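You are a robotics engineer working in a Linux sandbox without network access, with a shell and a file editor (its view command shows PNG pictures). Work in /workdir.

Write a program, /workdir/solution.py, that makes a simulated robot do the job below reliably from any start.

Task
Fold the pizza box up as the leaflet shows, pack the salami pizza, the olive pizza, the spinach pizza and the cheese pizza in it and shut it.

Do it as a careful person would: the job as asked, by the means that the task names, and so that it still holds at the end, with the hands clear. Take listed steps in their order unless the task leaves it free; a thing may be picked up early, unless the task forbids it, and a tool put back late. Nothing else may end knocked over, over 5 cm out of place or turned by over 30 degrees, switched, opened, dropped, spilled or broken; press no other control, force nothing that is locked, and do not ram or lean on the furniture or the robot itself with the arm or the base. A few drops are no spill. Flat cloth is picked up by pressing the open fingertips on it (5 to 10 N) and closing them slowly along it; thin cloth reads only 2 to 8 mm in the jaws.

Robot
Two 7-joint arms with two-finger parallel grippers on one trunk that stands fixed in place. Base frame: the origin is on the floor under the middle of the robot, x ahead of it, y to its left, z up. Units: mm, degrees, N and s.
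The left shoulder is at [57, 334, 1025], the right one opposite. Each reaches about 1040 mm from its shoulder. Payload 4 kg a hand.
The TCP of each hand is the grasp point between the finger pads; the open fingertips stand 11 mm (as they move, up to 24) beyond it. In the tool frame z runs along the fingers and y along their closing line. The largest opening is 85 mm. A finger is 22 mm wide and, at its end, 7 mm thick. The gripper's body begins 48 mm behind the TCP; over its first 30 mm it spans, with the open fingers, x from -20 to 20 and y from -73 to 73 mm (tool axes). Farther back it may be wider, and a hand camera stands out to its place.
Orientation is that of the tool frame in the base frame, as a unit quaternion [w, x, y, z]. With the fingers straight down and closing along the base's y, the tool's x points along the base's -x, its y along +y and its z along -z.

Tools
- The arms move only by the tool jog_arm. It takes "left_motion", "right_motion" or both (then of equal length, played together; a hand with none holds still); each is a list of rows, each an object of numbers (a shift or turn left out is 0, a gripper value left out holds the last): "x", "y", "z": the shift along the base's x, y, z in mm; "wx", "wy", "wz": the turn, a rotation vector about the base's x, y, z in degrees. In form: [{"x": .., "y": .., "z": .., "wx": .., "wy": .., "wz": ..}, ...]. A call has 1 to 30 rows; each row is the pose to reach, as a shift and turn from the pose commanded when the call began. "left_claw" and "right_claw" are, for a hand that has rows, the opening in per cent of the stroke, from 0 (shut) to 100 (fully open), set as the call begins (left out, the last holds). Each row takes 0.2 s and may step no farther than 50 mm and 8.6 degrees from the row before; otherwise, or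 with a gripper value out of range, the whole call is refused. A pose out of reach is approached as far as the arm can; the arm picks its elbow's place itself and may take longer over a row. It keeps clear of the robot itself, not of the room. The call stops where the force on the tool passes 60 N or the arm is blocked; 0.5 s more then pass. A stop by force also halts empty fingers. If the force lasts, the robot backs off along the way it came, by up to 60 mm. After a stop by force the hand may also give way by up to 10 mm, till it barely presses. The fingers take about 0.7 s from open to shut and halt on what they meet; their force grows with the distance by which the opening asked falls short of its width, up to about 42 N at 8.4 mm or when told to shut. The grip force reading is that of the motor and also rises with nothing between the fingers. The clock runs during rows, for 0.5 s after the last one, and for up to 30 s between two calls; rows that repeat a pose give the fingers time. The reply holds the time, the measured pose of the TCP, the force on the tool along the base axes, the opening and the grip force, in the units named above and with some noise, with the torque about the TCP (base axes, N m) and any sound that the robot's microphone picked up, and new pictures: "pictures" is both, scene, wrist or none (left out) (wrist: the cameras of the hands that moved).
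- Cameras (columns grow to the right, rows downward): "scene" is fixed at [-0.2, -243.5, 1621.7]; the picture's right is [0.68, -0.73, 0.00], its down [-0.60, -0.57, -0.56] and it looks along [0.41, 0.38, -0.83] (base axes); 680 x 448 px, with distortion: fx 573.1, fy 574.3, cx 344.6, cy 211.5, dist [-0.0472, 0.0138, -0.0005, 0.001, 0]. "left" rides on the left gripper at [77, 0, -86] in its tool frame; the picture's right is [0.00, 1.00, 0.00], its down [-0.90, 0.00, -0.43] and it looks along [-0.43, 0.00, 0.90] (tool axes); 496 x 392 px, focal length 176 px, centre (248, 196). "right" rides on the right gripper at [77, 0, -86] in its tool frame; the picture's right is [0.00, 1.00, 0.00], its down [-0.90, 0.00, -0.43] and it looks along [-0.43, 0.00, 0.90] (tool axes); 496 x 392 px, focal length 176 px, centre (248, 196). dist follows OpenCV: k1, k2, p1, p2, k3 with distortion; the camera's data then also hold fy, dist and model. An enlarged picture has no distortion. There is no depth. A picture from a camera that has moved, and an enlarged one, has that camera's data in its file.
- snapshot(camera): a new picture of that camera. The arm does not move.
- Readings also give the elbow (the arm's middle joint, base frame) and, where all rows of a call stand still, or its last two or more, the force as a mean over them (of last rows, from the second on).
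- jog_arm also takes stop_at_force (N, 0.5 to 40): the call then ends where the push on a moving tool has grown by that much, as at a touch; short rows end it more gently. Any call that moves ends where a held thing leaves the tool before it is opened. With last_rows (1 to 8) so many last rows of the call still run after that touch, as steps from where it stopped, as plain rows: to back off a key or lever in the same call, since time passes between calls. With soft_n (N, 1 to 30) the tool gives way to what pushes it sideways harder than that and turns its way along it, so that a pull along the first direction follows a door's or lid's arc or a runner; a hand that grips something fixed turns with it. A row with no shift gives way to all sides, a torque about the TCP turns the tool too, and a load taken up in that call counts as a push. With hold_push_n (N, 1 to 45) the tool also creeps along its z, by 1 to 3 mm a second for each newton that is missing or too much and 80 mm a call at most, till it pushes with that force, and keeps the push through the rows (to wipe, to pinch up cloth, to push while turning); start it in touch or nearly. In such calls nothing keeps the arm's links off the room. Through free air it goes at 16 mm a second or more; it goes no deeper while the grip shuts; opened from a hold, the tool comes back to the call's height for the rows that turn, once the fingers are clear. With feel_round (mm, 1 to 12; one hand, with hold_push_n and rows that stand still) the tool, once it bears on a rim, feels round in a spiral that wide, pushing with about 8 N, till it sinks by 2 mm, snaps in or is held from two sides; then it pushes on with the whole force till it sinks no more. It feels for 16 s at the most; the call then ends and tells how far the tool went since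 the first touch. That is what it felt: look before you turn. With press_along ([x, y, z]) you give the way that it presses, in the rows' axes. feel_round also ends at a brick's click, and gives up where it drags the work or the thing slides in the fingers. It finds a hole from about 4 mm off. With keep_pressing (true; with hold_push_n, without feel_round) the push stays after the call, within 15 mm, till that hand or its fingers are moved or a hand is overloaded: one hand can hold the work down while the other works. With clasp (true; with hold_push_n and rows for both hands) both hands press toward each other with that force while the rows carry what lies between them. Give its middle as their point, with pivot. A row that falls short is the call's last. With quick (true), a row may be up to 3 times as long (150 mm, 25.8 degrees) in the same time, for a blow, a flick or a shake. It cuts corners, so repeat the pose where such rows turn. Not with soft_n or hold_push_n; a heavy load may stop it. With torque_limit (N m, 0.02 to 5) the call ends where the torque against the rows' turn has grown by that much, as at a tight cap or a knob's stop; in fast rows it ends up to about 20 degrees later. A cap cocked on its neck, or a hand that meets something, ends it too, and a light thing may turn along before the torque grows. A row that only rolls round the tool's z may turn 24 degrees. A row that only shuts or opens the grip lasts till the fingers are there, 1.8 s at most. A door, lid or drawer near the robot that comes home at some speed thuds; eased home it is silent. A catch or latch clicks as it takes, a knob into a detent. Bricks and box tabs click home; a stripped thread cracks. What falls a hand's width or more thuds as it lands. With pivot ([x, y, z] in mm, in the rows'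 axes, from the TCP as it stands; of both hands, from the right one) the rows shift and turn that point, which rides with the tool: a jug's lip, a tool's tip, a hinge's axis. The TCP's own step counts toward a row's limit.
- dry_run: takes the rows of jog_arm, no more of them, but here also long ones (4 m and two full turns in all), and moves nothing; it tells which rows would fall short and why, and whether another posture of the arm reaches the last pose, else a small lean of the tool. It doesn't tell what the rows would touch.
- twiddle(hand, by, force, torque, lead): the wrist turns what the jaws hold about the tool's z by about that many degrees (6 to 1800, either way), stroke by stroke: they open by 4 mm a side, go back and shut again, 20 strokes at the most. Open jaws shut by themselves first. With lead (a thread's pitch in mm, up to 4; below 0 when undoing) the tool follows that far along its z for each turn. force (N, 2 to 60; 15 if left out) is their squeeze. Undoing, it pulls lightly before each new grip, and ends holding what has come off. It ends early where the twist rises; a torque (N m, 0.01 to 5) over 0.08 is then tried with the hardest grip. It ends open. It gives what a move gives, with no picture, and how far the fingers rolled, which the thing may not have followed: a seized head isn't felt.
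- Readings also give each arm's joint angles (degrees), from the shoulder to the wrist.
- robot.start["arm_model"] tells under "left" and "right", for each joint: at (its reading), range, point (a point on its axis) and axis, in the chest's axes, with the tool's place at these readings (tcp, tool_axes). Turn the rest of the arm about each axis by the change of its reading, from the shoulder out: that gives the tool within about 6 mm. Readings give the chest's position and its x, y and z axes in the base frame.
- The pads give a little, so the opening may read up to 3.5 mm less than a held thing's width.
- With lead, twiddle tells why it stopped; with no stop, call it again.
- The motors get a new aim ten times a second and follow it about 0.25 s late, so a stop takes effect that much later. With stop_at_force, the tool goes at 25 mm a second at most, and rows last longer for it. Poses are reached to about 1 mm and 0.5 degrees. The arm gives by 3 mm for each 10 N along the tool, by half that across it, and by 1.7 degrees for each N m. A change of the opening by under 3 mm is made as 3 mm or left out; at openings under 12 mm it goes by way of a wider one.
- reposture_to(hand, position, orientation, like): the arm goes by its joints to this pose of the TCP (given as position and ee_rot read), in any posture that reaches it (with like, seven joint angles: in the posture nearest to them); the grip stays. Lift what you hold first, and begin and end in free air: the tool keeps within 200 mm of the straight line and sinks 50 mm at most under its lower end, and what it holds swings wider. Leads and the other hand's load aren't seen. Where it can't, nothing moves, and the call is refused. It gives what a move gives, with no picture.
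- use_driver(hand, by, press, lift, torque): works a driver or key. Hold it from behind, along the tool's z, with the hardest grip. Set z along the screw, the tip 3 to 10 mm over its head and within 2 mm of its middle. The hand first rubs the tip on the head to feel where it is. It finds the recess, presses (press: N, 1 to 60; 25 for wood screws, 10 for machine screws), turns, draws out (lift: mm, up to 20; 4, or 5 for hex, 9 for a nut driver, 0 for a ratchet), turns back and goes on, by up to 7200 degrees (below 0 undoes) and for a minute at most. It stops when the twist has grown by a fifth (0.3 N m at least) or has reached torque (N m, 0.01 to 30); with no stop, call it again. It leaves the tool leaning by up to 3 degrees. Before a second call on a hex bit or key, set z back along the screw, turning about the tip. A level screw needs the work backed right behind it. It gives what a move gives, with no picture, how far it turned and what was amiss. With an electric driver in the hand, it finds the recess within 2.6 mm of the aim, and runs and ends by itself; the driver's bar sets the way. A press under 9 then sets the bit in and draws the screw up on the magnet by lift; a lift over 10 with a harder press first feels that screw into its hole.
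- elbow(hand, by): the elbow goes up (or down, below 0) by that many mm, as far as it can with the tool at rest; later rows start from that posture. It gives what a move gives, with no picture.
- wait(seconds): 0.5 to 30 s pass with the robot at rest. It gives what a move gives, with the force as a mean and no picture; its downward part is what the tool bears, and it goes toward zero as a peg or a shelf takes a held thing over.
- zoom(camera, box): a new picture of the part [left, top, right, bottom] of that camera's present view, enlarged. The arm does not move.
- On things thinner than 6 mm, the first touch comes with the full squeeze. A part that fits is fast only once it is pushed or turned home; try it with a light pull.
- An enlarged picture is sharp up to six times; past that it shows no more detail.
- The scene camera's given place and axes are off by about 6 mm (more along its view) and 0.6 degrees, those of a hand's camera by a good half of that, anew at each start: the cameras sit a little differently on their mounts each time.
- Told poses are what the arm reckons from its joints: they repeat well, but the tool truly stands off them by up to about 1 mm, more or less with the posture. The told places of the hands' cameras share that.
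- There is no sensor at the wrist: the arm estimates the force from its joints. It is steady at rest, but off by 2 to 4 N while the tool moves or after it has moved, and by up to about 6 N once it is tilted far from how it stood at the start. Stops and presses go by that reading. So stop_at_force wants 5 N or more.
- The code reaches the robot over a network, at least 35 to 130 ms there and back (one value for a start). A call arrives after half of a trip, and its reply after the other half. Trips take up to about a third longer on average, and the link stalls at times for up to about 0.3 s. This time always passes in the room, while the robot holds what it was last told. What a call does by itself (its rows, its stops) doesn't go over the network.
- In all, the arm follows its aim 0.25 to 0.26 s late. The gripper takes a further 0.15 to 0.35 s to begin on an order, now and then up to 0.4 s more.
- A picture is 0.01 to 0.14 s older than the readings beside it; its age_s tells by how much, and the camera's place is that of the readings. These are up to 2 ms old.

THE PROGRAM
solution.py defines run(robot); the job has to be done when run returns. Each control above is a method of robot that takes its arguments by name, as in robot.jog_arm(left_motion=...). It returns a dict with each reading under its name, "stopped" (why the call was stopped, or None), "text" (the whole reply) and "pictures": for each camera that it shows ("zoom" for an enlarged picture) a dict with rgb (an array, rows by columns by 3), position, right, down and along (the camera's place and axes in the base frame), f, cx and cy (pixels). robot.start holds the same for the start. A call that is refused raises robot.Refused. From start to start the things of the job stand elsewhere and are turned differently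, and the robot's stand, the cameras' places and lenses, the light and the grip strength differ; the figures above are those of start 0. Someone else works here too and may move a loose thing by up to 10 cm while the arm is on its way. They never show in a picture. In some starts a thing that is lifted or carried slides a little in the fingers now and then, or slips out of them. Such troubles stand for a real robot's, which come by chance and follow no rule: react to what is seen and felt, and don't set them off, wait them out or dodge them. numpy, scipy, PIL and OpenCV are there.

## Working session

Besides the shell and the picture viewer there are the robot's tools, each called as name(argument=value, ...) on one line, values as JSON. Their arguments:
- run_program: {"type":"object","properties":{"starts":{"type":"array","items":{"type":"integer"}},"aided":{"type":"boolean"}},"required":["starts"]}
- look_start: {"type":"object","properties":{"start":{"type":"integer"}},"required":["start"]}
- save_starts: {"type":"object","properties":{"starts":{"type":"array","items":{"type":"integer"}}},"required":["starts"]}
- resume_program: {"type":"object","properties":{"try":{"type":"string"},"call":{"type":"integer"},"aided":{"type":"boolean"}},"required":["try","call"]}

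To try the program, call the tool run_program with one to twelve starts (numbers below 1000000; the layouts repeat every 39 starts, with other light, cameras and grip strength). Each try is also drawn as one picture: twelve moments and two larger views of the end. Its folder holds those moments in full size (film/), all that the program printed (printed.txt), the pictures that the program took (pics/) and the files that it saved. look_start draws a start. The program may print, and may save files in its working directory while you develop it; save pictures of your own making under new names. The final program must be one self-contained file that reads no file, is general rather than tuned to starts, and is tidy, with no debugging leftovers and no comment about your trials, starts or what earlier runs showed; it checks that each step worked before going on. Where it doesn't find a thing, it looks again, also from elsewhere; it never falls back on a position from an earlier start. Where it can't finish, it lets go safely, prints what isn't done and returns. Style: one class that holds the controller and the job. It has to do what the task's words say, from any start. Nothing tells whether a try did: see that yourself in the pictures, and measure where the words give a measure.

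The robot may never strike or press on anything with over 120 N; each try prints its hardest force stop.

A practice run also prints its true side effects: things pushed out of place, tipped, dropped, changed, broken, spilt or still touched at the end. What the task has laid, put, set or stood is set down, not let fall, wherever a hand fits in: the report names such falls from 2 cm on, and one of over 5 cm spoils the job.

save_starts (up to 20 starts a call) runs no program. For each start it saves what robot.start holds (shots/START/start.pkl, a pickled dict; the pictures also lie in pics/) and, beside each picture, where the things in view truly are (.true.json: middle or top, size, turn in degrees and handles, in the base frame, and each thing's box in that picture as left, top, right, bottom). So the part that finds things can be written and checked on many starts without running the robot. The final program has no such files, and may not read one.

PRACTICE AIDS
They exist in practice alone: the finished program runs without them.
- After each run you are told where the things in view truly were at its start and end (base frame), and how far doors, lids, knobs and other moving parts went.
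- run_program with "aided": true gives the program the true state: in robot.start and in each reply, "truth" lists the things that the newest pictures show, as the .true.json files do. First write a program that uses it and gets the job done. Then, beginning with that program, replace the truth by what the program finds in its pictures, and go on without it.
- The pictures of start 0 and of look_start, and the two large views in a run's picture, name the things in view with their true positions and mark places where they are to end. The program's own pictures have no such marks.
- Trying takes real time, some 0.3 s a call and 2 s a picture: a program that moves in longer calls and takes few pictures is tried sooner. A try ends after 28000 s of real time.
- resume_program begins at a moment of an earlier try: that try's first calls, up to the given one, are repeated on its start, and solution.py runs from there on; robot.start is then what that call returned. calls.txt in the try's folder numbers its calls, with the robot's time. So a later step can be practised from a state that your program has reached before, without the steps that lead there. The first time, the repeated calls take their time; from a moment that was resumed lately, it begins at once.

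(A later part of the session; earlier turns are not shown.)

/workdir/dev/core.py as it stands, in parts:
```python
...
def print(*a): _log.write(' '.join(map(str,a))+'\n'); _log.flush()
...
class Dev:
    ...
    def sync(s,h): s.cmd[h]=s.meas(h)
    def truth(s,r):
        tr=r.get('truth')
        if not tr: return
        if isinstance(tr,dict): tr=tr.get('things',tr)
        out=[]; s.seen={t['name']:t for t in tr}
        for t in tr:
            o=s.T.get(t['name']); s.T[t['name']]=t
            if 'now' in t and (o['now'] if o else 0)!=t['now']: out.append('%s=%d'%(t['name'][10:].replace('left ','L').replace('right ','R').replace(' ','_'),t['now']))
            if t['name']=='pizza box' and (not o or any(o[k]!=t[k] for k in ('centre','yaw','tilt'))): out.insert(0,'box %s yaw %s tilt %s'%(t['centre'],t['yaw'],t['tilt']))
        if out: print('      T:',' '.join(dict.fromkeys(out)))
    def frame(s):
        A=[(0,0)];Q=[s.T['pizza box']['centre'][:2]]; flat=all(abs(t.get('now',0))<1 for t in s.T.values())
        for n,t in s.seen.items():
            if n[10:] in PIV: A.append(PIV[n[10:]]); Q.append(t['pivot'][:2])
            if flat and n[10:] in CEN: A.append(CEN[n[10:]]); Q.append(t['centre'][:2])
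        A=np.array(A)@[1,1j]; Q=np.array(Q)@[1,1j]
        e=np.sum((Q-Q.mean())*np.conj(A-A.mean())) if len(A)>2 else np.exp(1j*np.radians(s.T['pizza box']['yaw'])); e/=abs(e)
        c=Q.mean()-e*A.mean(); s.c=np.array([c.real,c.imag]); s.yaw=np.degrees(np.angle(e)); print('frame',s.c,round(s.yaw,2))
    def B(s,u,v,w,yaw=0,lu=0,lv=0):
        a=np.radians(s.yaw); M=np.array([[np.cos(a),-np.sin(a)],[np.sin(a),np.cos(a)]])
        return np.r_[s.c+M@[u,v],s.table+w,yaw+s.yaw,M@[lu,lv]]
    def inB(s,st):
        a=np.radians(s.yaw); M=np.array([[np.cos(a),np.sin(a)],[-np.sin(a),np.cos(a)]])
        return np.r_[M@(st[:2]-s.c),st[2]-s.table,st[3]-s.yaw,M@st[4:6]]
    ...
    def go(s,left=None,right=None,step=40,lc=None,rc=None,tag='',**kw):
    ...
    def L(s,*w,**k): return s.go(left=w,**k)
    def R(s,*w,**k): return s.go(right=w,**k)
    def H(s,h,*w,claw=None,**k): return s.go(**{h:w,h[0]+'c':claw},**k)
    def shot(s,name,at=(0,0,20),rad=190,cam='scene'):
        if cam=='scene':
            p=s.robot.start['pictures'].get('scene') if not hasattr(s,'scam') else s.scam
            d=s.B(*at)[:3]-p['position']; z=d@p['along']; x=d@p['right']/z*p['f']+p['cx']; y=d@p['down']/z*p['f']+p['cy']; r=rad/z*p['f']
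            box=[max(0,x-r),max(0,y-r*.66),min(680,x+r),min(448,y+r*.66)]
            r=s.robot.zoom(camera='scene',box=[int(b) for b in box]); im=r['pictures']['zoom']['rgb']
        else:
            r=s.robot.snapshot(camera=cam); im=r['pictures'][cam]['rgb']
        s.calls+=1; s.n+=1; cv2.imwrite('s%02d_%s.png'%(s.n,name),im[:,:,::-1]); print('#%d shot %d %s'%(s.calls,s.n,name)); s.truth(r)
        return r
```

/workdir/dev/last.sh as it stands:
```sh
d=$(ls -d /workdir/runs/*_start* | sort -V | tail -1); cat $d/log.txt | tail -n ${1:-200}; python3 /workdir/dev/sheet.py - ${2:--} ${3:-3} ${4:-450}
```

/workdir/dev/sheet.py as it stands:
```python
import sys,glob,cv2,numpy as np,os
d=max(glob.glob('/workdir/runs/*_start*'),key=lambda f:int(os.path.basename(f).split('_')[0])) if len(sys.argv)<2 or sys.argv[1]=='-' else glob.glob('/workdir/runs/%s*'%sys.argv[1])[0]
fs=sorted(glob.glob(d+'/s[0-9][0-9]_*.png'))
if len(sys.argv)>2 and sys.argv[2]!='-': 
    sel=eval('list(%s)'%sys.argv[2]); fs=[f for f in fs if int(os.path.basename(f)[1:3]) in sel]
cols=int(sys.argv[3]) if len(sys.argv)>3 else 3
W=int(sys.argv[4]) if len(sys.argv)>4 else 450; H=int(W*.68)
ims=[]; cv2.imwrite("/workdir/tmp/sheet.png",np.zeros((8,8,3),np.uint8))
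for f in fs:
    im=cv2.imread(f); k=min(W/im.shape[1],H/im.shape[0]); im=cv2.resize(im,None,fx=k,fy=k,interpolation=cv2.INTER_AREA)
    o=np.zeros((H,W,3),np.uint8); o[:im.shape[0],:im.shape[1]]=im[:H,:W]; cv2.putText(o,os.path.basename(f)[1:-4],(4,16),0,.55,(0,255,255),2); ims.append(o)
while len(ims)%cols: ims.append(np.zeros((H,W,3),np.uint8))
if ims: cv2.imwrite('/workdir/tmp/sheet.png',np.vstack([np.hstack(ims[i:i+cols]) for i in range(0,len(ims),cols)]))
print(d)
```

run_program(starts=[18], aided=true)

```text
start 18: the program ran to its end; ended at 52 s after 33 calls; force stops 0; side effects: pizza box is still touched; picture: runs/011_start18/film.png
truly, at the start (base frame, mm): pizza box middle [409.0, 117.0, 741.0], turned 10.0 degrees; salami pizza middle [366.0, -270.0, 760.0], turned -94.0 degrees; pizza box inside top [408.0, 119.0, 743.0], turned 10.0 degrees; olive pizza middle [367.0, -186.0, 760.0], turned -92.0 degrees; spinach pizza middle [480.0, -272.0, 760.0], turned -90.0 degrees; cheese pizza middle [481.0, -188.0, 760.0], turned -88.0 degrees; pizza box front wall middle [430.0, -2.0, 741.0], turned to -0.0 degrees (shut 90.0, open 0.0); pizza box wall top middle [435.0, -29.0, 741.0], turned to -0.0 degrees (shut 90.0, open 0.0); pizza box right front ear middle [544.0, 17.0, 741.0], turned to -0.0 degrees (shut 90.0, open 0.0); serving board middle [423.0, -229.0, 745.0], turned -91.0 degrees; pizza box right side middle [523.0, 138.0, 741.0], turned to 0.0 degrees (shut 90.0, open 0.0); pizza box inner wall middle [440.0, -55.0, 741.0], turned to 0.0 degrees (shut 90.0, open 0.0); green shaker lid middle [670.0, -200.0, 820.0], turned -90.0 degrees; pizza box left front ear middle [317.0, -24.0, 741.0], turned to -0.0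 degrees (shut 90.0, open 0.0); pizza box left side middle [295.0, 96.0, 741.0], turned to 0.0 degrees (shut 90.0, open 0.0); leaflet middle [717.0, 64.0, 873.0], turned -86.0 degrees
truly, at the end (base frame, mm): pizza box middle [411.0, 119.0, 741.0], turned 10.0 degrees; salami pizza middle [366.0, -270.0, 760.0], turned -94.0 degrees; pizza box inside top [410.0, 120.0, 743.0], turned 10.0 degrees; olive pizza middle [367.0, -186.0, 760.0], turned -92.0 degrees; spinach pizza middle [480.0, -272.0, 760.0], turned -90.0 degrees; cheese pizza middle [481.0, -188.0, 760.0], turned -88.0 degrees; pizza box left side middle [297.0, 98.0, 742.0], turned to 1.3 degrees (shut 90.0, open 0.0); pizza box right side middle [525.0, 139.0, 742.0], turned to 0.0 degrees (shut 90.0, open 0.0); pizza box back wall middle [389.0, 238.0, 741.0], turned to 0.0 degrees (shut 90.0, open 0.0); pizza box front wall middle [432.0, 0.0, 742.0], turned to 0.0 degrees (shut 90.0, open 0.0); pizza box left front ear middle [319.0, -22.0, 742.0], turned to 0.0 degrees (shut 90.0, open 0.0); pizza box left back ear middle [276.0, 217.0, 742.0], turned to 0.0 degrees (shut 90.0, open 0.0); pizza box right back ear middle [503.0, 258.0, 742.0], turned to 0.0 degrees (shut 90.0, open 0.0); pizza box right front ear middle [546.0, 19.0, 742.0], turned to 0.0 degrees (shut 90.0, open 0.0); pizza box wall top middle [437.0, -27.0, 742.0], turned to -0.0 degrees (shut 90.0, open 0.0); pizza box inner wall middle [442.0, -54.0, 742.0], turned to -0.0 degrees (shut 90.0, open 0.0)
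truly, parts that move: pizza box front wall turns from 90 (shut) to 0 (open) degrees: -0 at the start, -0 to -0 on the way, 0 at the end; pizza box wall top turns from 90 (shut) to 0 (open) degrees: -0 at the start, -0 to -0 on the way, -0 at the end; pizza box right front ear turns from 90 (shut) to 0 (open) degrees: -0 at the start, -0 to -0 on the way, 0 at the end; pizza box right side turns from 90 (shut) to 0 (open) degrees: 0 at the start, 0 to 0 on the way, 0 at the end; pizza box inner wall turns from 90 (shut) to 0 (open) degrees: 0 at the start, 0 to 0 on the way, -0 at the end; pizza box left front ear turns from 90 (shut) to 0 (open) degrees: -0 at the start, -0 to -0 on the way, 0 at the end; pizza box left side turns from 90 (shut) to 0 (open) degrees: 0 at the start, 0 to 1.3 on the way, 1.3 at the end; pizza box left back ear turns from 90 (shut) to 0 (open) degrees: 0 at the start, 0 to 0 on the way, 0 at the end
```

```bash
cd /workdir; dev/last.sh 200 - 4 400
```

```text
      T: box [409.0, 117.0, 741.0] yaw 10.0 tilt 0
frame [408.9 117. ] 10.22
#1 5.0s  L [-149.9   39.7  120.6   -0.1    0.1   -0. ] F[ 1.5  1.  -0.4] o0.0 R [  39.1 -207.9  201.4 -172.6   -0.1    0.1] F[-1.3  1.9  0.2] o85.2 
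#2 5.8s  L [-149.9   39.6  120.7   -0.1    0.1   -0. ] F[ 1.4  1.1 -0.4] o0.0 R [  40.5 -199.8  200.  -179.9   -0.1    0.1] F[-1.5  0.4 -2.3] o85.2 
#3 8.5s  R [  44.8    0.6   -0.4 -179.7   -0.1    0.1] F[-2.9  1.   0.3] o85.2 
#4 10.3s hold-8 R [  45.1    0.1   -7.7 -179.7   -0.1    0.1] F[-1.   1.2 -1. ] o85.2 
#5 11.7s hold-11 R [  45.3   -0.1  -10.5 -179.7   -0.1    0.1] F[-0.7  1.2 -0.9] o85.2 
      T: box [409.0, 117.0, 742.0] yaw 10.0 tilt 0
#6 13.1s hold-14 R [  45.4    0.1  -10.7 -179.8    0.     0. ] F[-2.2 -0.   3.9] o85.2 
      T: box [409.0, 117.0, 741.0] yaw 10.0 tilt 0
#7 14.4s hold-17 R [  45.6    0.2  -10.9 -179.8    0.     0. ] F[-4.4 -0.5  9.6] o85.6 
#8 15.8s hold-20 R [  45.9    0.7  -11.1 -179.8    0.1   -0. ] F[-5.8 -0.4 13.3] o85.6 
#9 17.2s hold-23 R [  46.     0.7  -11.2 -179.8    0.2   -0. ] F[-7.1 -1.9 18.4] o85.6 
      T: box [409.0, 118.0, 741.0] yaw 10.0 tilt 0
#10 18.6s  L [-162.5   -0.2   10.2   -0.1    0.     0. ] F[0.4 0.4 0.8] o0.0 
#11 19.8s  L [-154.1    0.3    0.8   -0.1    0.1   -0. ] F[ 0.5  0.2 -0.4] o0.0 
#12 21.2s edge-151 L [-151.    -0.7    1.4   -0.1    0.1   -0.1] F[ 1.2 -0.3 -0.5] o0.0 
#13 22.6s edge-150 L [-150.5    0.     1.3   -0.1    0.1   -0. ] F[ 0.6 -0.  -0.6] o0.0 
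#14 23.9s edge-149 L [-149.7   -0.3    1.5   -0.1    0.     0. ] F[-0.6  0.3 -0.8] o0.0 
#15 25.3s edge-148 L [-149.3    0.1    0.7   -0.1    0.     0. ] F[-2.2 -0.1 -0.2] o0.0 
      T: box [410.0, 118.0, 741.0] yaw 10.0 tilt 0
#16 26.7s edge-147 L [-148.7    0.5    0.9   -0.2   -0.1    0. ] F[-3.9 -0.1  0.1] o0.0 
      T: box [411.0, 118.0, 741.0] yaw 10.0 tilt 0
#17 28.1s a5 L [-146.5   -0.1    4.9   -0.1    0.1   -0. ] F[1.2 1.3 0. ] o0.0 
      T: box [411.0, 119.0, 741.0] yaw 10.0 tilt 0 Lside=1
#18 29.5s a10 L [-145.8   -0.4    9.5   -0.1    0.1   -0.1] F[ 0.1  1.3 -0.6] o0.0 
#19 shot 1 lift10
#20 31.2s a20 L [-144.    -0.5   17.3   -0.1    0.1   -0.1] F[-0.1  0.4 -0.6] o0.0 
#21 32.7s a30 L [-140.7   -0.4   25.3   -0.1    0.1   -0.1] F[-0.5  0.7  0.3] o0.0 
#22 34.5s a45 L [-132.9    0.4   35.1   -0.1    0.1   -0. ] F[ 0.1 -0.  -0.1] o0.0 
#23 shot 2 lift45
#24 36.4s a60 L [-123.2   -0.5   42.9   -0.1    0.1   -0.1] F[ 1.3  0.6 -0.7] o0.0 
#25 38.0s u-120 L [-120.2   -0.2   30.3   -0.1    0.1   -0. ] F[ 0.3 -0.1 -1.4] o0.0 
#26 39.4s u-110 L [-110.    -0.4   30.2   -0.1    0.1   -0. ] F[ 0.1  0.3 -0.3] o0.0 
#27 40.8s u-100 L [-100.4   -0.1   30.7   -0.1    0.1   -0. ] F[ 0.1 -0.1  0. ] o0.0 
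#28 42.1s u-90 L [-90.1  -0.5  30.2  -0.1   0.1  -0. ] F[ 0.6  0.9 -0.2] o0.0 
#29 43.5s u-80 L [-80.4   0.3  30.4  -0.1   0.1  -0. ] F[-0.2  0.7 -0.6] o0.0 
#30 shot 3 over
#31 47.0s back L [-139.9    0.1   30.9   -0.1    0.1   -0.1] F[0.5 1.2 0.3] o0.0 
#32 shot 4 rel
#33 51.7s back L [-140.     0.1   30.8   -0.1    0.1   -0. ] F[0.5 1.3 0.3] o0.0 
/workdir/runs/011_start18
```

View /workdir/tmp/sheet.png

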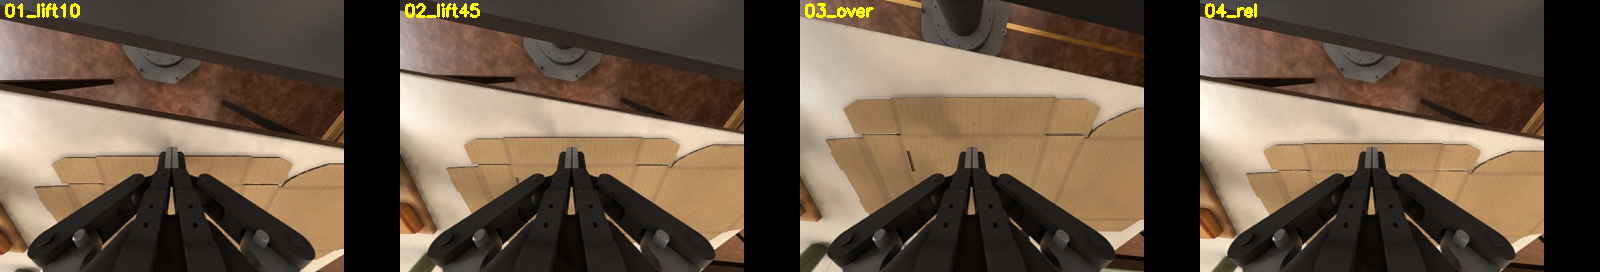

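```bash
cd /workdir; cat > dev/e1.py <<'E'
def run(robot):
    s=Dev(robot); s.frame(); B=s.B
    s.go(left=[B(-150,40,120,0)],right=[B(40,-200,200,-180)],lc=0,rc=100)
    s.R(B(45,0,150,-180,0,0),B(45,0,-9,-180,0,0))
    s.R(*[s.cmd['right']]*6,hold_push_n=35,keep_pressing=True,tag='hold')
    s.L(B(-162,0,60,0),B(-162,0,10,0))
    w=0.8
    s.L(B(-154,0,w,0),B(-154,0,w,0),B(-154,0,w,0))
    d=B(1,0,0)[:3]-B(0,0,0)[:3]
    s.L(*[s.cmd['left']]*8,hold_push_n=10,press_along=list(d),tag='edge')
    print(s.r['text'])
    s.L(*[s.cmd['left']]*3,tag='still'); s.sync('left')
    u0=s.inB(s.cmd['left'])[0]
    for a in (5,10,20,30,45,60):
        t=np.radians(a); s.sync('left'); q=s.inB(s.cmd['left'])
        s.L(*[B(q[0],0,w+48.1*np.sin(t),0)]*3,step=2,hold_push_n=10,press_along=list(d),tag='a%d'%a)
    s.shot('over',cam='left')
E
cat dev/core.py dev/e1.py > solution.py
```

```text
(no output)
```

run_program(starts=[18], aided=true)

```text
start 18: the program ran to its end; ended at 25 s after 15 calls; force stops 0; side effects: pizza box is still touched; picture: runs/012_start18/film.png
truly, at the start (base frame, mm): pizza box middle [409.0, 117.0, 741.0], turned 10.0 degrees; salami pizza middle [366.0, -270.0, 760.0], turned -94.0 degrees; pizza box inside top [408.0, 119.0, 743.0], turned 10.0 degrees; olive pizza middle [367.0, -186.0, 760.0], turned -92.0 degrees; spinach pizza middle [480.0, -272.0, 760.0], turned -90.0 degrees; cheese pizza middle [481.0, -188.0, 760.0], turned -88.0 degrees; pizza box front wall middle [430.0, -2.0, 741.0], turned to -0.0 degrees (shut 90.0, open 0.0); pizza box wall top middle [435.0, -29.0, 741.0], turned to -0.0 degrees (shut 90.0, open 0.0); pizza box right front ear middle [544.0, 17.0, 741.0], turned to -0.0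 degrees (shut 90.0, open 0.0); serving board middle [423.0, -229.0, 745.0], turned -91.0 degrees; pizza box right side middle [523.0, 138.0, 741.0], turned to 0.0 degrees (shut 90.0, open 0.0); pizza box inner wall middle [440.0, -55.0, 741.0], turned to 0.0 degrees (shut 90.0, open 0.0); green shaker lid middle [670.0, -200.0, 820.0], turned -90.0 degrees; pizza box left front ear middle [317.0, -24.0, 741.0], turned to -0.0 degrees (shut 90.0, open 0.0); pizza box left side middle [295.0, 96.0, 741.0], turned to 0.0 degrees (shut 90.0, open 0.0); leaflet middle [717.0, 64.0, 873.0], turned -86.0 degrees
truly, at the end (base frame, mm): pizza box middle [414.0, 121.0, 741.0], turned 10.0 degrees; salami pizza middle [366.0, -270.0, 760.0], turned -94.0 degrees; pizza box inside top [414.0, 122.0, 743.0], turned 10.0 degrees; olive pizza middle [367.0, -186.0, 760.0], turned -92.0 degrees; spinach pizza middle [480.0, -272.0, 760.0], turned -90.0 degrees; cheese pizza middle [481.0, -188.0, 760.0], turned -88.0 degrees; pizza box right side middle [528.0, 141.0, 742.0], turned to 0.0 degrees (shut 90.0, open 0.0); pizza box left side middle [300.0, 100.0, 742.0], turned to 0.6 degrees (shut 90.0, open 0.0); pizza box back wall middle [393.0, 239.0, 741.0], turned to 0.0 degrees (shut 90.0, open 0.0); pizza box front wall middle [436.0, 2.0, 742.0], turned to 0.0 degrees (shut 90.0, open 0.0); pizza box right back ear middle [506.0, 259.0, 742.0], turned to 0.0 degrees (shut 90.0, open 0.0); pizza box left front ear middle [322.0, -20.0, 742.0], turned to 0.0 degrees (shut 90.0, open 0.0); pizza box left back ear middle [279.0, 218.0, 742.0], turned to 0.0 degrees (shut 90.0, open 0.0); pizza box right front ear middle [550.0, 21.0, 742.0], turned to 0.0 degrees (shut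 90.0, open 0.0); pizza box wall top middle [440.0, -25.0, 742.0], turned to 0.0 degrees (shut 90.0, open 0.0); pizza box inner wall middle [445.0, -52.0, 742.0], turned to -0.0 degrees (shut 90.0, open 0.0)
truly, parts that move: pizza box front wall turns from 90 (shut) to 0 (open) degrees: -0 at the start, -0 to -0 on the way, 0 at the end; pizza box wall top turns from 90 (shut) to 0 (open) degrees: -0 at the start, -0 to -0 on the way, 0 at the end; pizza box right front ear turns from 90 (shut) to 0 (open) degrees: -0 at the start, -0 to -0 on the way, 0 at the end; pizza box right side turns from 90 (shut) to 0 (open) degrees: 0 at the start, 0 to 0 on the way, 0 at the end; pizza box inner wall turns from 90 (shut) to 0 (open) degrees: 0 at the start, 0 to 0 on the way, -0 at the end; pizza box left front ear turns from 90 (shut) to 0 (open) degrees: -0 at the start, -0 to -0 on the way, 0 at the end; pizza box left side turns from 90 (shut) to 0 (open) degrees: 0 at the start, 0 to 3.8 on the way, 0.6 at the end; pizza box left back ear turns from 90 (shut) to 0 (open) degrees: 0 at the start, 0 to 0 on the way, 0 at the end
```

```bash
cd /workdir; dev/last.sh 200 - 4 400 | cut -c1-260
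```

```text
      T: box [409.0, 117.0, 741.0] yaw 10.0 tilt 0
frame [408.9 117. ] 10.22
#1 5.0s  L [-150.    39.7  120.6   -0.     0.1   -0. ] F[ 1.1  0.6 -0.3] o0.0 R [  39.2 -207.9  201.8 -172.8   -0.    -0.1] F[-1.   1.8  1.8] o85.2 
#2 5.8s  L [-150.    39.6  120.6   -0.     0.1   -0. ] F[ 1.   0.7 -0.2] o0.0 R [  40.4 -200.1  199.3 -180.1   -0.1   -0.1] F[-2.5 -0.3 -1.7] o85.2 
#3 8.3s  R [  45.3    0.4   -8.5 -179.9   -0.    -0.1] F[-1.6  1.5 -0.4] o85.2 
#4 10.1s hold R [  46.     1.6  -11.5 -179.9    0.3   -0.3] F[-9.7 -7.1 34.4] o86.0 
      T: box [410.0, 118.0, 741.0] yaw 10.0 tilt 0
#5 11.5s  L [-162.6   -0.6    9.4   -0.     0.     0.1] F[0.9 0.5 0.6] o0.0 
#6 12.7s  L [-154.1   -0.3    0.8   -0.     0.1   -0. ] F[ 0.5  0.  -0.2] o0.0 
#7 14.9s edge L [-145.5    2.     0.6   -0.3   -0.5    0.4] F[-10.1   1.9   2.7] o0.0 
      T: box [413.0, 120.0, 741.0] yaw 10.0 tilt 0
time_s: 14.9
left_position: [265.6, 93.0, 764.6]
left_ee_rot: [-0.005, -0.086, 0.996, 0.003]
left_wrist_force: [-10.3, 0.1, 2.7]
left_mean force: [-6.73, -0.47, 1.37]
left_ft_torque: [-0.17, 0.26, 0.03]
left_opening: 0.0
left_grip_force: 35.1
left_joint angles: [39.9, 34.2, -11.4, 130.4, 20.2, 17.6, 101.3]
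left_elbow: [244.1, 183.1, 1374.0]
right_position: [457.4, 128.8, 752.0]
right_ee_rot: [0.0, 0.996, 0.088, 0.006]
right_wrist_force: [-4.4, -2.1, 33.9]
right_mean force: [-5.67, -3.5, 32.65]
right_still pressing with: 35
right_ft_torque: [-1.22, -0.08, 0.19]
right_opening: 86.4
right_grip_force: 3.7
right_joint angles: [45.6, 57.9, -7.4, 69.6, 8.6, 52.6, -44.6]
right_elbow: [313.2, -80.0, 1248.9]
left joints allow a turn about the tool's z of: [130.0, -360.0]
chest position: [-0.8, -0.1, 1024.9]
chest axes: [[1.0, 0.0, 0.0009], [0.0, 1.0, 0.0002], [-0.0009, -0.0002, 1.0]]
#8 16.1s still L [-145.3    1.9    0.6   -0.2   -0.5    0.4] F[-10.    2.1   2.3] o0.0 
#9 17.7s a5 L [-144.8    1.4    3.8   -0.    -0.2    0.4] F[-10.    3.2  -0.7] o0.0 
      T: box [414.0, 120.0, 741.0] yaw 10.0 tilt 0 Lside=3
#10 19.2s a10 L [-131.8   -3.5   10.5    0.3    1.    -0.7] F[ 0.8  0.1 -0.4] o0.0 
      T: Lside=0
#11 21.0s a20 L [-105.9   -0.4   17.9   -0.    -0.1   -0.1] F[ 0.3 -0.3 -0.1] o0.0 
#12 22.8s a30 L [-79.2   0.5  24.8  -0.   -0.1  -0.1] F[ 0.7 -0.3 -1. ] o0.0 
#13 24.4s a45 L [-63.4  -0.1  30.3  -0.   -0.1  -0.1] F[ 0.5 -0.7 -0.6] o0.0 left hand out of reach, approached as far as the arm can: row 4 (row 4: the arm would meet the robot's body; short by 1.0 mm and 0.0 degrees)
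      T: box [414.0, 121.0, 741.0] yaw 10.0 tilt 0
#14 25.2s a60 L [-61.8   0.6  32.   -0.   -0.   -0.1] F[ 0.8 -1.  -0.7] o0.0 left hand out of reach, approached as far as the arm can: row 1 (row 1: the arm would meet the robot's body; short by 1.0 mm and 0.0 degrees)
#15 shot 1 over
/workdir/runs/012_start18
```

```bash
cd /workdir; python3 - <<'E'
s=open('dev/core.py').read()
s=s.replace("    def shot(s,","""    def D(s,u,v,w=0): return s.B(u,v,w)[:3]-s.B(0,0,0)[:3]
    def rel(s,h,*d,**k): return s.H(h,*[s.cmd[h]+np.r_[s.D(*q[:3]),(list(q[3:])+[0,0,0])[0],s.D(*(list(q[4:])+[0,0])[:2])[:2]] for q in d],**k)
    def push(s,h,n,d=None,rows=6,**k):
        if d is not None: k['press_along']=[float(x) for x in s.D(*d)]
        r=s.H(h,*[s.cmd[h]]*rows,hold_push_n=n,**k); s.sync(h); return r
    def zoom(s,name,cam,box):
        r=s.robot.zoom(camera=cam,box=box); s.calls+=1; s.n+=1; cv2.imwrite('s%02d_%s.png'%(s.n,name),r['pictures']['zoom']['rgb'][:,:,::-1]); s.truth(r)
    def shot(s,""")
s=s.replace("out.append('%s=%d'%","out.append('%s=%.1f'%")
open('dev/core.py','w').write(s)
E
cat > dev/e1.py <<'E'
def run(robot):
    s=Dev(robot); s.frame(); B=s.B
    s.go(left=[B(-150,40,120,90)],right=[B(40,-200,200,-180)],lc=0,rc=100)
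    s.R(B(60,0,150,-180,0,0),B(60,0,-9,-180,0,0))
    s.push('right',35,keep_pressing=True,tag='hold')
    def trial(name,u,w,yaw,lu,claw,N,box):
        s.L(B(u,0,40,yaw,lu),B(u,0,40,yaw,lu),B(u,0,40,yaw,lu),B(u,0,w+4,yaw,lu),lc=claw)
        s.L(B(u,0,w-6,yaw,lu),step=1,stop_at_force=5,tag='table')
        s.rel('left',(0,0,0),(0,0,0))
        s.push('left',N,(1,0,0),rows=10,tag=name)
        s.zoom(name,'left',box)
        s.rel('left',(0.2,0,4),(0.7,0,8),(1.5,0,12),(1.5,0,12),tag='lift')
        s.zoom(name,'left',box)
        s.rel('left',(-15,0,0),(-15,0,30),tag='off'); s.sync('left')
        s.L(B(-130,0,60,90),B(-130,0,60,90),B(-130,0,60,90),B(-130,0,3,90),B(-130,0,1,90),B(-130,0,40,90),lc=0,tag='flatten')
        s.frame()
    trial('back',-152,0,90,0,0,12,[206,180,290,246])
    trial('back10',-152,1,90,10,0,12,[206,180,290,246])
    trial('inner',-135,1,90,12,25,12,[196,180,300,262])
E
cat dev/core.py dev/e1.py > solution.py
```

```text
(no output)
```

run_program(starts=[18], aided=true)

```text
start 18: the program ran to its end; ended at 46 s after 31 calls; force stops 0; side effects: pizza box is still touched; picture: runs/013_start18/film.png
truly, at the start (base frame, mm): pizza box middle [409.0, 117.0, 741.0], turned 10.0 degrees; salami pizza middle [366.0, -270.0, 760.0], turned -94.0 degrees; pizza box inside top [408.0, 119.0, 743.0], turned 10.0 degrees; olive pizza middle [367.0, -186.0, 760.0], turned -92.0 degrees; spinach pizza middle [480.0, -272.0, 760.0], turned -90.0 degrees; cheese pizza middle [481.0, -188.0, 760.0], turned -88.0 degrees; pizza box front wall middle [430.0, -2.0, 741.0], turned to -0.0 degrees (shut 90.0, open 0.0); pizza box wall top middle [435.0, -29.0, 741.0], turned to -0.0 degrees (shut 90.0, open 0.0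); pizza box right front ear middle [544.0, 17.0, 741.0], turned to -0.0 degrees (shut 90.0, open 0.0); serving board middle [423.0, -229.0, 745.0], turned -91.0 degrees; pizza box right side middle [523.0, 138.0, 741.0], turned to 0.0 degrees (shut 90.0, open 0.0); pizza box inner wall middle [440.0, -55.0, 741.0], turned to 0.0 degrees (shut 90.0, open 0.0); green shaker lid middle [670.0, -200.0, 820.0], turned -90.0 degrees; pizza box left front ear middle [317.0, -24.0, 741.0], turned to -0.0 degrees (shut 90.0, open 0.0); pizza box left side middle [295.0, 96.0, 741.0], turned to 0.0 degrees (shut 90.0, open 0.0); leaflet middle [717.0, 64.0, 873.0], turned -86.0 degrees
truly, at the end (base frame, mm): pizza box middle [416.0, 122.0, 741.0], turned 10.0 degrees; salami pizza middle [366.0, -270.0, 760.0], turned -94.0 degrees; pizza box inside top [415.0, 124.0, 743.0], turned 10.0 degrees; olive pizza middle [367.0, -186.0, 760.0], turned -92.0 degrees; spinach pizza middle [480.0, -272.0, 760.0], turned -90.0 degrees; cheese pizza middle [481.0, -188.0, 760.0], turned -88.0 degrees; pizza box right side middle [530.0, 142.0, 742.0], turned to 0.0 degrees (shut 90.0, open 0.0); pizza box left side middle [302.0, 102.0, 741.0], turned to -0.0 degrees (shut 90.0, open 0.0); pizza box right back ear middle [509.0, 260.0, 742.0], turned to 0.0 degrees (shut 90.0, open 0.0); pizza box back wall middle [395.0, 241.0, 741.0], turned to 0.0 degrees (shut 90.0, open 0.0); pizza box right front ear middle [550.0, 21.0, 742.0], turned to 0.0 degrees (shut 90.0, open 0.0); pizza box front wall middle [436.0, 3.0, 742.0], turned to 0.1 degrees (shut 90.0, open 0.0); pizza box left front ear middle [323.0, -18.0, 742.0], turned to 0.2 degrees (shut 90.0, open 0.0); pizza box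 left back ear middle [281.0, 221.0, 742.0], turned to 0.3 degrees (shut 90.0, open 0.0); pizza box wall top middle [441.0, -24.0, 742.0], turned to -0.0 degrees (shut 90.0, open 0.0); pizza box inner wall middle [446.0, -50.0, 742.0], turned to -0.0 degrees (shut 90.0, open 0.0)
truly, parts that move: pizza box front wall turns from 90 (shut) to 0 (open) degrees: -0 at the start, -0 to 0.1 on the way, 0.1 at the end; pizza box wall top turns from 90 (shut) to 0 (open) degrees: -0 at the start, -0 to -0 on the way, -0 at the end; pizza box right front ear turns from 90 (shut) to 0 (open) degrees: -0 at the start, -0 to 0.1 on the way, 0 at the end; pizza box right side turns from 90 (shut) to 0 (open) degrees: 0 at the start, 0 to 0 on the way, 0 at the end; pizza box inner wall turns from 90 (shut) to 0 (open) degrees: 0 at the start, 0 to 0 on the way, -0 at the end; pizza box left front ear turns from 90 (shut) to 0 (open) degrees: -0 at the start, -0 to 0.2 on the way, 0.2 at the end; pizza box left side turns from 90 (shut) to 0 (open) degrees: 0 at the start, 0 to 12.5 on the way, -0 at the end; pizza box left back ear turns from 90 (shut) to 0 (open) degrees: 0 at the start, 0 to 0.3 on the way, 0.3 at the end
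```

```bash
cd /workdir; dev/last.sh 200 - 3 450 | cut -c1-200
```

```text
      T: box [409.0, 117.0, 741.0] yaw 10.0 tilt 0
frame [408.9 117. ] 10.22
#1 5.1s  L [-150.    40.3  119.8   89.9    0.     0.2] F[ 1.6  0.3 -0.7] o0.0 R [  38.8 -207.8  201.9 -172.6   -0.2    0.1] F[-2.   2.2 -0.8] o85.2 
#2 5.8s  L [-149.9   40.2  119.9   89.9    0.     0.2] F[ 1.6  0.3 -0.8] o0.0 R [  40.  -200.1  199.6 -179.9   -0.3    0. ] F[-1.5  1.5 -1.3] o85.2 
#3 8.4s  R [  60.9    0.6   -8.3 -179.8    0.     0.1] F[-2.5  1.2 -0.2] o85.2 
#4 10.2s hold R [  60.8    1.6  -11.5 -179.8    0.3   -0.3] F[-10.7  -6.   34.4] o86.0 
#5 12.2s  L [-152.4    0.3    4.1   89.9    0.     0.2] F[ 1.   0.3 -0.5] o0.0 
      T: box [409.0, 118.0, 741.0] yaw 10.0 tilt 0
#6 14.1s table L [-152.3    0.1   -0.1   89.9    0.     0.2] F[1.1 1.4 0.3] o0.0 stopped in row 7 (left hand): touch
#7 15.1s  L [-152.2    0.1    0.    89.9    0.     0.2] F[1.1 1.3 0.5] o0.0 
#8 17.7s back L [-138.6    1.8    0.1   89.6   -0.7    0.5] F[-11.1   1.3   1.8] o0.0 
      T: box [414.0, 120.0, 741.0] yaw 10.0 tilt 0 Rfront_ear=0.1 front_wall=0.1
#10 19.2s lift L [-137.2    2.2    9.9   89.7   -0.8    0.6] F[-9.9  1.  -2.5] o0.0 
      T: box [414.0, 121.0, 741.0] yaw 10.0 tilt 0 Lside=11.9
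#12 20.2s off L [-146.     0.1   42.3   89.9    0.1    0.1] F[ 1.  -0.6 -0.3] o0.0 
      T: Lside=0.1
#13 22.2s flatten L [-129.9   -0.5   39.6   89.9    0.1    0.1] F[ 0.6 -0.7 -0.3] o0.0 
      T: Lside=-0.0 Lfront_ear=0.2 Lback_ear=0.3
frame [414.4 120.9] 10.01
#14 23.8s  L [-151.9    0.8    3.7   90.2   10.     0. ] F[ 1.3  0.6 -0.3] o0.0 
#15 25.7s table L [-152.3   -0.3    0.5   90.2    9.9   -0. ] F[ 0.   0.6 -0.2] o0.0 stopped in row 6 (left hand): touch
#16 26.7s  L [-152.2   -0.3    0.6   90.2    9.9   -0. ] F[ 0.   0.6 -0.2] o0.0 
      T: box [415.0, 121.0, 741.0] yaw 10.0 tilt 0
#17 29.2s back10 L [-128.8   -0.8    2.8   90.2    9.8   -0. ] F[-3.   1.   5.9] o0.0 
#19 30.7s lift L [-125.7   -0.5   12.2   90.2   10.    -0.1] F[-0.8  1.6 -1. ] o0.0 
#21 31.9s off L [-140.4   -0.1   42.3   90.2   10.    -0.1] F[ 0.2  1.7 -0.6] o0.0 
#22 34.1s flatten L [-130.2    0.2   40.    89.8   -0.1    0.1] F[ 0.2 -0.5 -0.6] o0.0 
frame [414.6 121.1] 10.05
#23 35.8s  L [-134.8   -0.1    5.1   90.    11.9   -0.1] F[ 1.1  1.4 -0.2] o20.8 
#24 37.3s table L [-135.3   -0.1    3.4   90.    11.9   -0.1] F[ 0.9  1.  -0.5] o20.8 stopped in row 5 (left hand): touch
#25 38.3s  L [-135.3   -0.     3.3   90.    11.9   -0.1] F[ 0.8  0.9 -0.7] o20.8 
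#26 40.9s inner L [-126.8    0.1    3.4   89.6   11.2   -0. ] F[-11.4   0.9   0. ] o22.3 
      T: box [415.0, 122.0, 741.0] yaw 10.0 tilt 0 Rfront_ear=0.0
#28 42.4s lift L [-124.9    0.5   13.6   89.6   11.3    0. ] F[-9.2  0.2 -4.3] o22.1 
      T: box [416.0, 122.0, 741.0] yaw 10.0 tilt 0 Lside=12.5
#30 43.6s off L [-134.6   -0.1   45.6   90.1   12.    -0.1] F[ 1.   1.7 -0.7] o20.8 
      T: Lside=0.1
#31 45.9s flatten L [-129.8   -0.1   39.4   89.8   -0.1    0.1] F[0.5 0.6 0.4] o0.0 
      T: Lside=-0.0
frame [415.7 122.1] 9.85
/workdir/runs/013_start18
```

View /workdir/tmp/sheet.png

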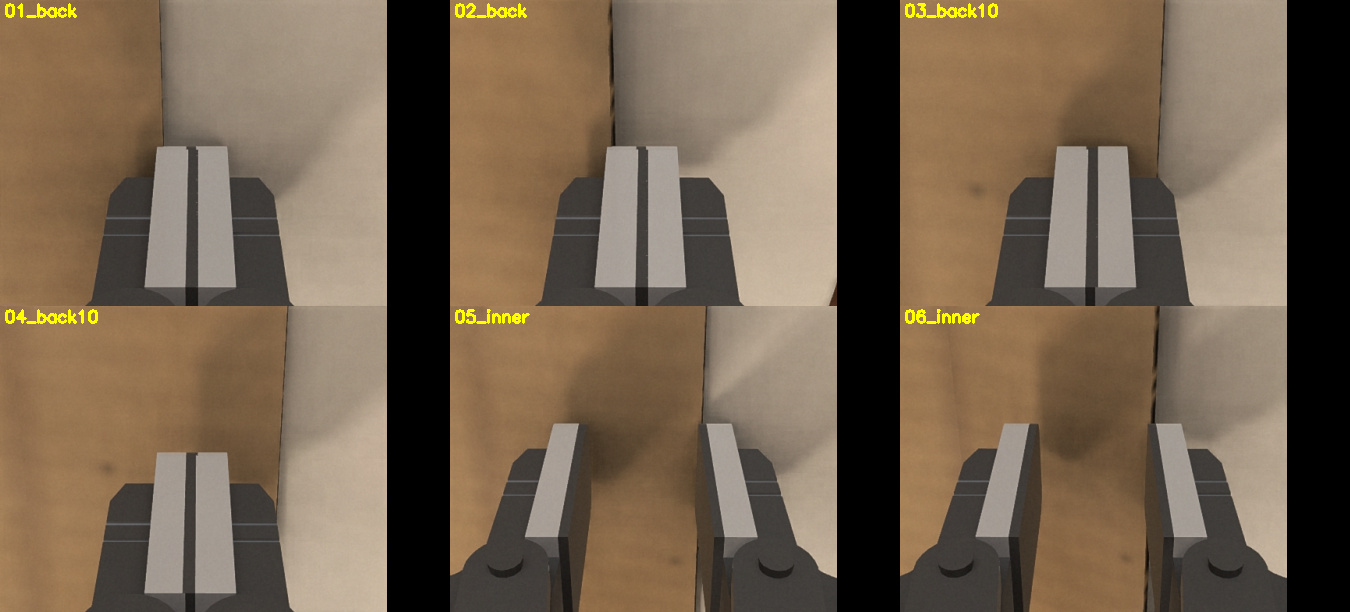

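```bash
cd /workdir
cat > dev/e1.py <<'E'
def run(robot):
    s=Dev(robot); s.frame(); B=s.B
    s.go(left=[B(-150,40,120,90)],right=[B(40,-200,200,-180)],lc=0,rc=100)
    s.R(B(60,0,150,-180,-20,0),B(60,0,-9,-180,-20,0))
    s.push('right',35,keep_pressing=True,tag='hold')
    s.L(B(-152,0,40,90),B(-152,0,4,90))
    s.L(B(-152,0,-6,90),step=1,stop_at_force=5,tag='table')
    s.push('left',12,(1,0,0),rows=10,tag='edge')
    arc=lambda a:np.array([48.1*(1-np.cos(np.radians(a))),0,48.1*np.sin(np.radians(a))])
    for a,b in ((0,10),(10,20),(20,30),(30,45)):
        s.rel('left',*[arc(t)-arc(a) for t in np.linspace(a,b,4)[1:]],arc(b)-arc(a),tag='arc%d'%b)
    s.frame(); s.sync('left')
    def back(): s.L(*[B(-160,0,28,90)]*3,tag='rel')
    back()
    for a in (60,75,90,100,110,120,130,140,150):
        t=np.radians(a); r=36
        s.frame()
        q=B(-91.5-r*np.cos(t)-1.5*np.sin(t)-6.5,0,1.5+r*np.sin(t),90) if a>=90 else B(-91.5-48*np.cos(t)-9,0,30,90)
        s.L(B(-160,0,12,90),B(-140,0,12,90),q,q,q,step=8,tag='to%d'%a)
        back()
    s.L(*[B(-160,0,28,90)]*30,tag='wait')
    s.shot('end',cam='left')
E
cat dev/core.py dev/e1.py > solution.py
```

```text
(no output)
```

run_program(starts=[18], aided=true)

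```text
start 18: the program ran to its end; ended at 75 s after 32 calls; force stops 0; side effects: pizza box is still touched; picture: runs/014_start18/film.png
truly, at the start (base frame, mm): pizza box middle [409.0, 117.0, 741.0], turned 10.0 degrees; salami pizza middle [366.0, -270.0, 760.0], turned -94.0 degrees; pizza box inside top [408.0, 119.0, 743.0], turned 10.0 degrees; olive pizza middle [367.0, -186.0, 760.0], turned -92.0 degrees; spinach pizza middle [480.0, -272.0, 760.0], turned -90.0 degrees; cheese pizza middle [481.0, -188.0, 760.0], turned -88.0 degrees; pizza box front wall middle [430.0, -2.0, 741.0], turned to -0.0 degrees (shut 90.0, open 0.0); pizza box wall top middle [435.0, -29.0, 741.0], turned to -0.0 degrees (shut 90.0, open 0.0); pizza box right front ear middle [544.0, 17.0, 741.0], turned to -0.0 degrees (shut 90.0, open 0.0); serving board middle [423.0, -229.0, 745.0], turned -91.0 degrees; pizza box right side middle [523.0, 138.0, 741.0], turned to 0.0 degrees (shut 90.0, open 0.0); pizza box inner wall middle [440.0, -55.0, 741.0], turned to 0.0 degrees (shut 90.0, open 0.0); green shaker lid middle [670.0, -200.0, 820.0], turned -90.0 degrees; pizza box left front ear middle [317.0, -24.0, 741.0], turned to -0.0 degrees (shut 90.0, open 0.0); pizza box left side middle [295.0, 96.0, 741.0], turned to 0.0 degrees (shut 90.0, open 0.0); leaflet middle [717.0, 64.0, 873.0], turned -86.0 degrees
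truly, at the end (base frame, mm): pizza box middle [413.0, 121.0, 741.0], turned 10.0 degrees; salami pizza middle [366.0, -270.0, 760.0], turned -94.0 degrees; pizza box inside top [412.0, 123.0, 743.0], turned 10.0 degrees; olive pizza middle [367.0, -186.0, 760.0], turned -92.0 degrees; spinach pizza middle [480.0, -272.0, 760.0], turned -90.0 degrees; cheese pizza middle [481.0, -188.0, 760.0], turned -88.0 degrees; pizza box right side middle [527.0, 141.0, 742.0], turned to 0.7 degrees (shut 90.0, open 0.0); pizza box left side middle [318.0, 105.0, 765.0], turned to 78.8 degrees (shut 90.0, open 0.0); pizza box right back ear middle [506.0, 259.0, 742.0], turned to 0.0 degrees (shut 90.0, open 0.0); pizza box right front ear middle [547.0, 20.0, 742.0], turned to 0.0 degrees (shut 90.0, open 0.0); pizza box left front ear middle [337.0, -16.0, 765.0], turned to -3.5 degrees (shut 90.0, open 0.0); pizza box left back ear middle [296.0, 223.0, 765.0], turned to -3.5 degrees (shut 90.0, open 0.0); pizza box back wall middle [392.0, 240.0, 741.0], turned to 0.0 degrees (shut 90.0, open 0.0); pizza box front wall middle [433.0, 2.0, 742.0], turned to 0.1 degrees (shut 90.0, open 0.0); pizza box wall top middle [438.0, -25.0, 742.0], turned to -0.0 degrees (shut 90.0, open 0.0); pizza box inner wall middle [442.0, -51.0, 742.0], turned to -0.0 degrees (shut 90.0, open 0.0)
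truly, parts that move: pizza box front wall turns from 90 (shut) to 0 (open) degrees: -0 at the start, -0 to 0.3 on the way, 0.1 at the end; pizza box wall top turns from 90 (shut) to 0 (open) degrees: -0 at the start, -0 to -0 on the way, -0 at the end; pizza box right front ear turns from 90 (shut) to 0 (open) degrees: -0 at the start, -0 to -0 on the way, 0 at the end; pizza box right side turns from 90 (shut) to 0 (open) degrees: 0 at the start, 0 to 0.7 on the way, 0.7 at the end; pizza box inner wall turns from 90 (shut) to 0 (open) degrees: 0 at the start, 0 to 0 on the way, -0 at the end; pizza box left front ear turns from 90 (shut) to 0 (open) degrees: -0 at the start, -17.3 to -0 on the way, -3.5 at the end; pizza box left side turns from 90 (shut) to 0 (open) degrees: 0 at the start, 0 to 143 on the way, 78.8 at the end; pizza box left back ear turns from 90 (shut) to 0 (open) degrees: 0 at the start, -17.2 to 0 on the way, -3.5 at the end
```

```bash
cd /workdir; dev/last.sh 200 - 3 450 | cut -c1-200 | grep -v ^frame
```

```text
      T: box [409.0, 117.0, 741.0] yaw 10.0 tilt 0
#1 5.0s  L [-149.8   39.9  120.4   90.     0.2   -0. ] F[0.8 0.6 0. ] o0.0 R [  38.9 -208.1  201.8 -172.8   -0.5    0. ] F[-1.4  2.1 -0.7] o85.2 
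#2 5.8s  L [-149.7   39.9  120.4   90.     0.2   -0. ] F[0.8 0.8 0. ] o0.0 R [  40.  -199.7  199.9 -180.    -0.2   -0.2] F[-2.3  0.3 -2. ] o85.2 
#3 8.6s  R [  60.8    0.6   -6.1 -179.9  -20.1   -0.1] F[1.2 1.4 4.7] o85.6 
#4 10.4s hold R [  60.9    0.9   -7.4 -179.8  -18.5   -0. ] F[ 1.5 -6.8 35.5] o85.6 
#5 11.9s  L [-152.4    0.1    4.6   90.     0.2    0.1] F[ 0.4  0.  -0.1] o0.0 
#6 14.1s table L [-153.1   -0.2    0.    90.     0.2   -0. ] F[0.1 0.3 0.2] o0.0 stopped in row 8 (left hand): touch
#7 16.6s edge L [-143.2    1.1    0.1   89.7   -0.5    0.3] F[-11.8  -0.    2.2] o0.0 
      T: box [410.0, 118.0, 741.0] yaw 10.0 tilt 0
#8 18.0s arc10 L [-142.5    1.4    6.6   89.7   -0.5    0.3] F[-11.7   0.3  -2.3] o0.0 
      T: Lside=8.1
#9 19.4s arc20 L [-140.8    2.2   13.8   89.6   -0.7    0.5] F[-12.    0.2  -2.4] o0.0 
      T: box [410.0, 118.0, 742.0] yaw 10.0 tilt 0 Lside=15.3 Rside=0.4 back_wall=0.1
#10 20.8s arc30 L [-136.8    2.3   22.5   89.8   -0.7    0.5] F[-10.9   0.6  -0.1] o0.0 
      T: box [410.0, 119.0, 741.0] yaw 10.0 tilt 0 Lside=28.5 Rside=0.7 back_wall=0.0
#11 22.2s arc45 L [-128.6    2.3   33.5   89.8   -0.6    0.5] F[-10.    1.4   3.1] o0.0 
      T: Lside=43.9
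#12 23.4s rel L [-154.1   -2.4   28.3   90.2    0.6   -0.5] F[ 1.2  0.9 -0.3] o0.0 
      T: Lside=17.5
#13 25.9s to60 L [-127.5   -0.7   33.    89.7   -0.4   -0.3] F[-16.7   0.5  11.3] o0.0 
      T: box [411.0, 119.0, 741.0] yaw 10.0 tilt 0 Lside=49.5
#14 27.1s rel L [-153.5   -2.3   28.6   90.2    0.6   -0.5] F[0.  0.2 0.2] o0.0 
      T: Lside=21.0
#15 30.3s to75 L [-113.    -0.1   40.7   89.8    0.5   -0.2] F[-13.5   7.8  28.8] o0.0 
      T: box [414.0, 121.0, 741.0] yaw 9.0 tilt 0 Lside=72.3 back_wall=0.1 front_wall=0.3
#16 31.7s rel L [-153.2   -2.5   28.7   90.2    0.6   -0.5] F[ 0.6 -0.6 -0.2] o0.0 
      T: Lside=34.2
#17 35.1s to90 L [-96.   -0.8  37.   90.    0.3  -0.3] F[-2.4  1.2 -1.7] o0.0 
      T: Lside=102.0 back_wall=0.0
#18 36.5s rel L [-153.9   -2.4   28.1   90.2    0.6   -0.5] F[ 1.2 -0.6 -0.4] o0.0 
      T: box [414.0, 121.0, 741.0] yaw 10.0 tilt 0 Lside=50.8
#19 39.9s to100 L [-89.1  -1.7  36.8  90.2   0.4  -0.5] F[-4.1  1.2 -0.8] o0.0 
      T: Lside=109.9
#20 41.3s rel L [-154.2   -1.9   28.6   90.2    0.7   -0.6] F[-0.2  0.7 -0.2] o0.0 
      T: Lside=55.7
#21 45.0s to110 L [-82.2  -2.2  36.2  90.    0.4  -0.6] F[-3.   0.3 -0.8] o0.0 
      T: box [413.0, 121.0, 741.0] yaw 10.0 tilt 0 Lside=118.4
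#22 46.4s rel L [-153.3   -2.    28.5   90.2    0.6   -0.5] F[1.3 1.8 0.1] o0.0 
      T: Lside=60.9
#23 50.2s to120 L [-76.9  -1.7  33.2  90.3   0.5  -0.4] F[-3.4  1.8 -0.6] o0.0 
      T: Lside=125.5
#24 51.6s rel L [-153.7   -1.8   28.6   90.3    0.6   -0.5] F[ 0.6  0.1 -0.2] o0.0 
      T: Lside=65.6
#25 55.6s to130 L [-71.2  -1.8  30.1  90.3   0.4  -0.5] F[-3.2  0.5  0.7] o0.0 
      T: Lside=133.3 Lfront_ear=-0.2 front_wall=0.2
#26 57.2s rel L [-154.1   -2.3   29.    90.3    0.7   -0.6] F[0.5 0.8 0.2] o0.0 
      T: Lside=70.7
#27 61.0s to140 L [-70.6  -1.3  25.5  90.3  -0.1  -0.2] F[-9.3  0.4  2.2] o0.0 
      T: Lside=138.3 Lfront_ear=-7.0 Lback_ear=-7.0 front_wall=0.1
#28 62.6s rel L [-153.7   -2.2   28.6   90.3    0.6   -0.5] F[ 0.6  1.2 -0.1] o0.0 
      T: Lside=75.0 Lfront_ear=-0.3 Lback_ear=-0.3
#29 66.6s to150 L [-70.5  -1.   21.2  90.   -0.5  -0.3] F[-15.7  -0.2   5.7] o0.0 
      T: Lside=143.0 Lfront_ear=-17.3 Lback_ear=-17.2
#30 68.1s rel L [-153.8   -2.3   28.5   90.3    0.6   -0.5] F[ 1.2  0.8 -0.5] o0.0 
      T: Lside=78.8 Lfront_ear=-3.5 Lback_ear=-3.5
#31 74.8s wait L [-153.7   -2.3   28.4   90.3    0.6   -0.5] F[ 1.1  0.8 -0.6] o0.0 
#32 shot 1 end
/workdir/runs/014_start18
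```

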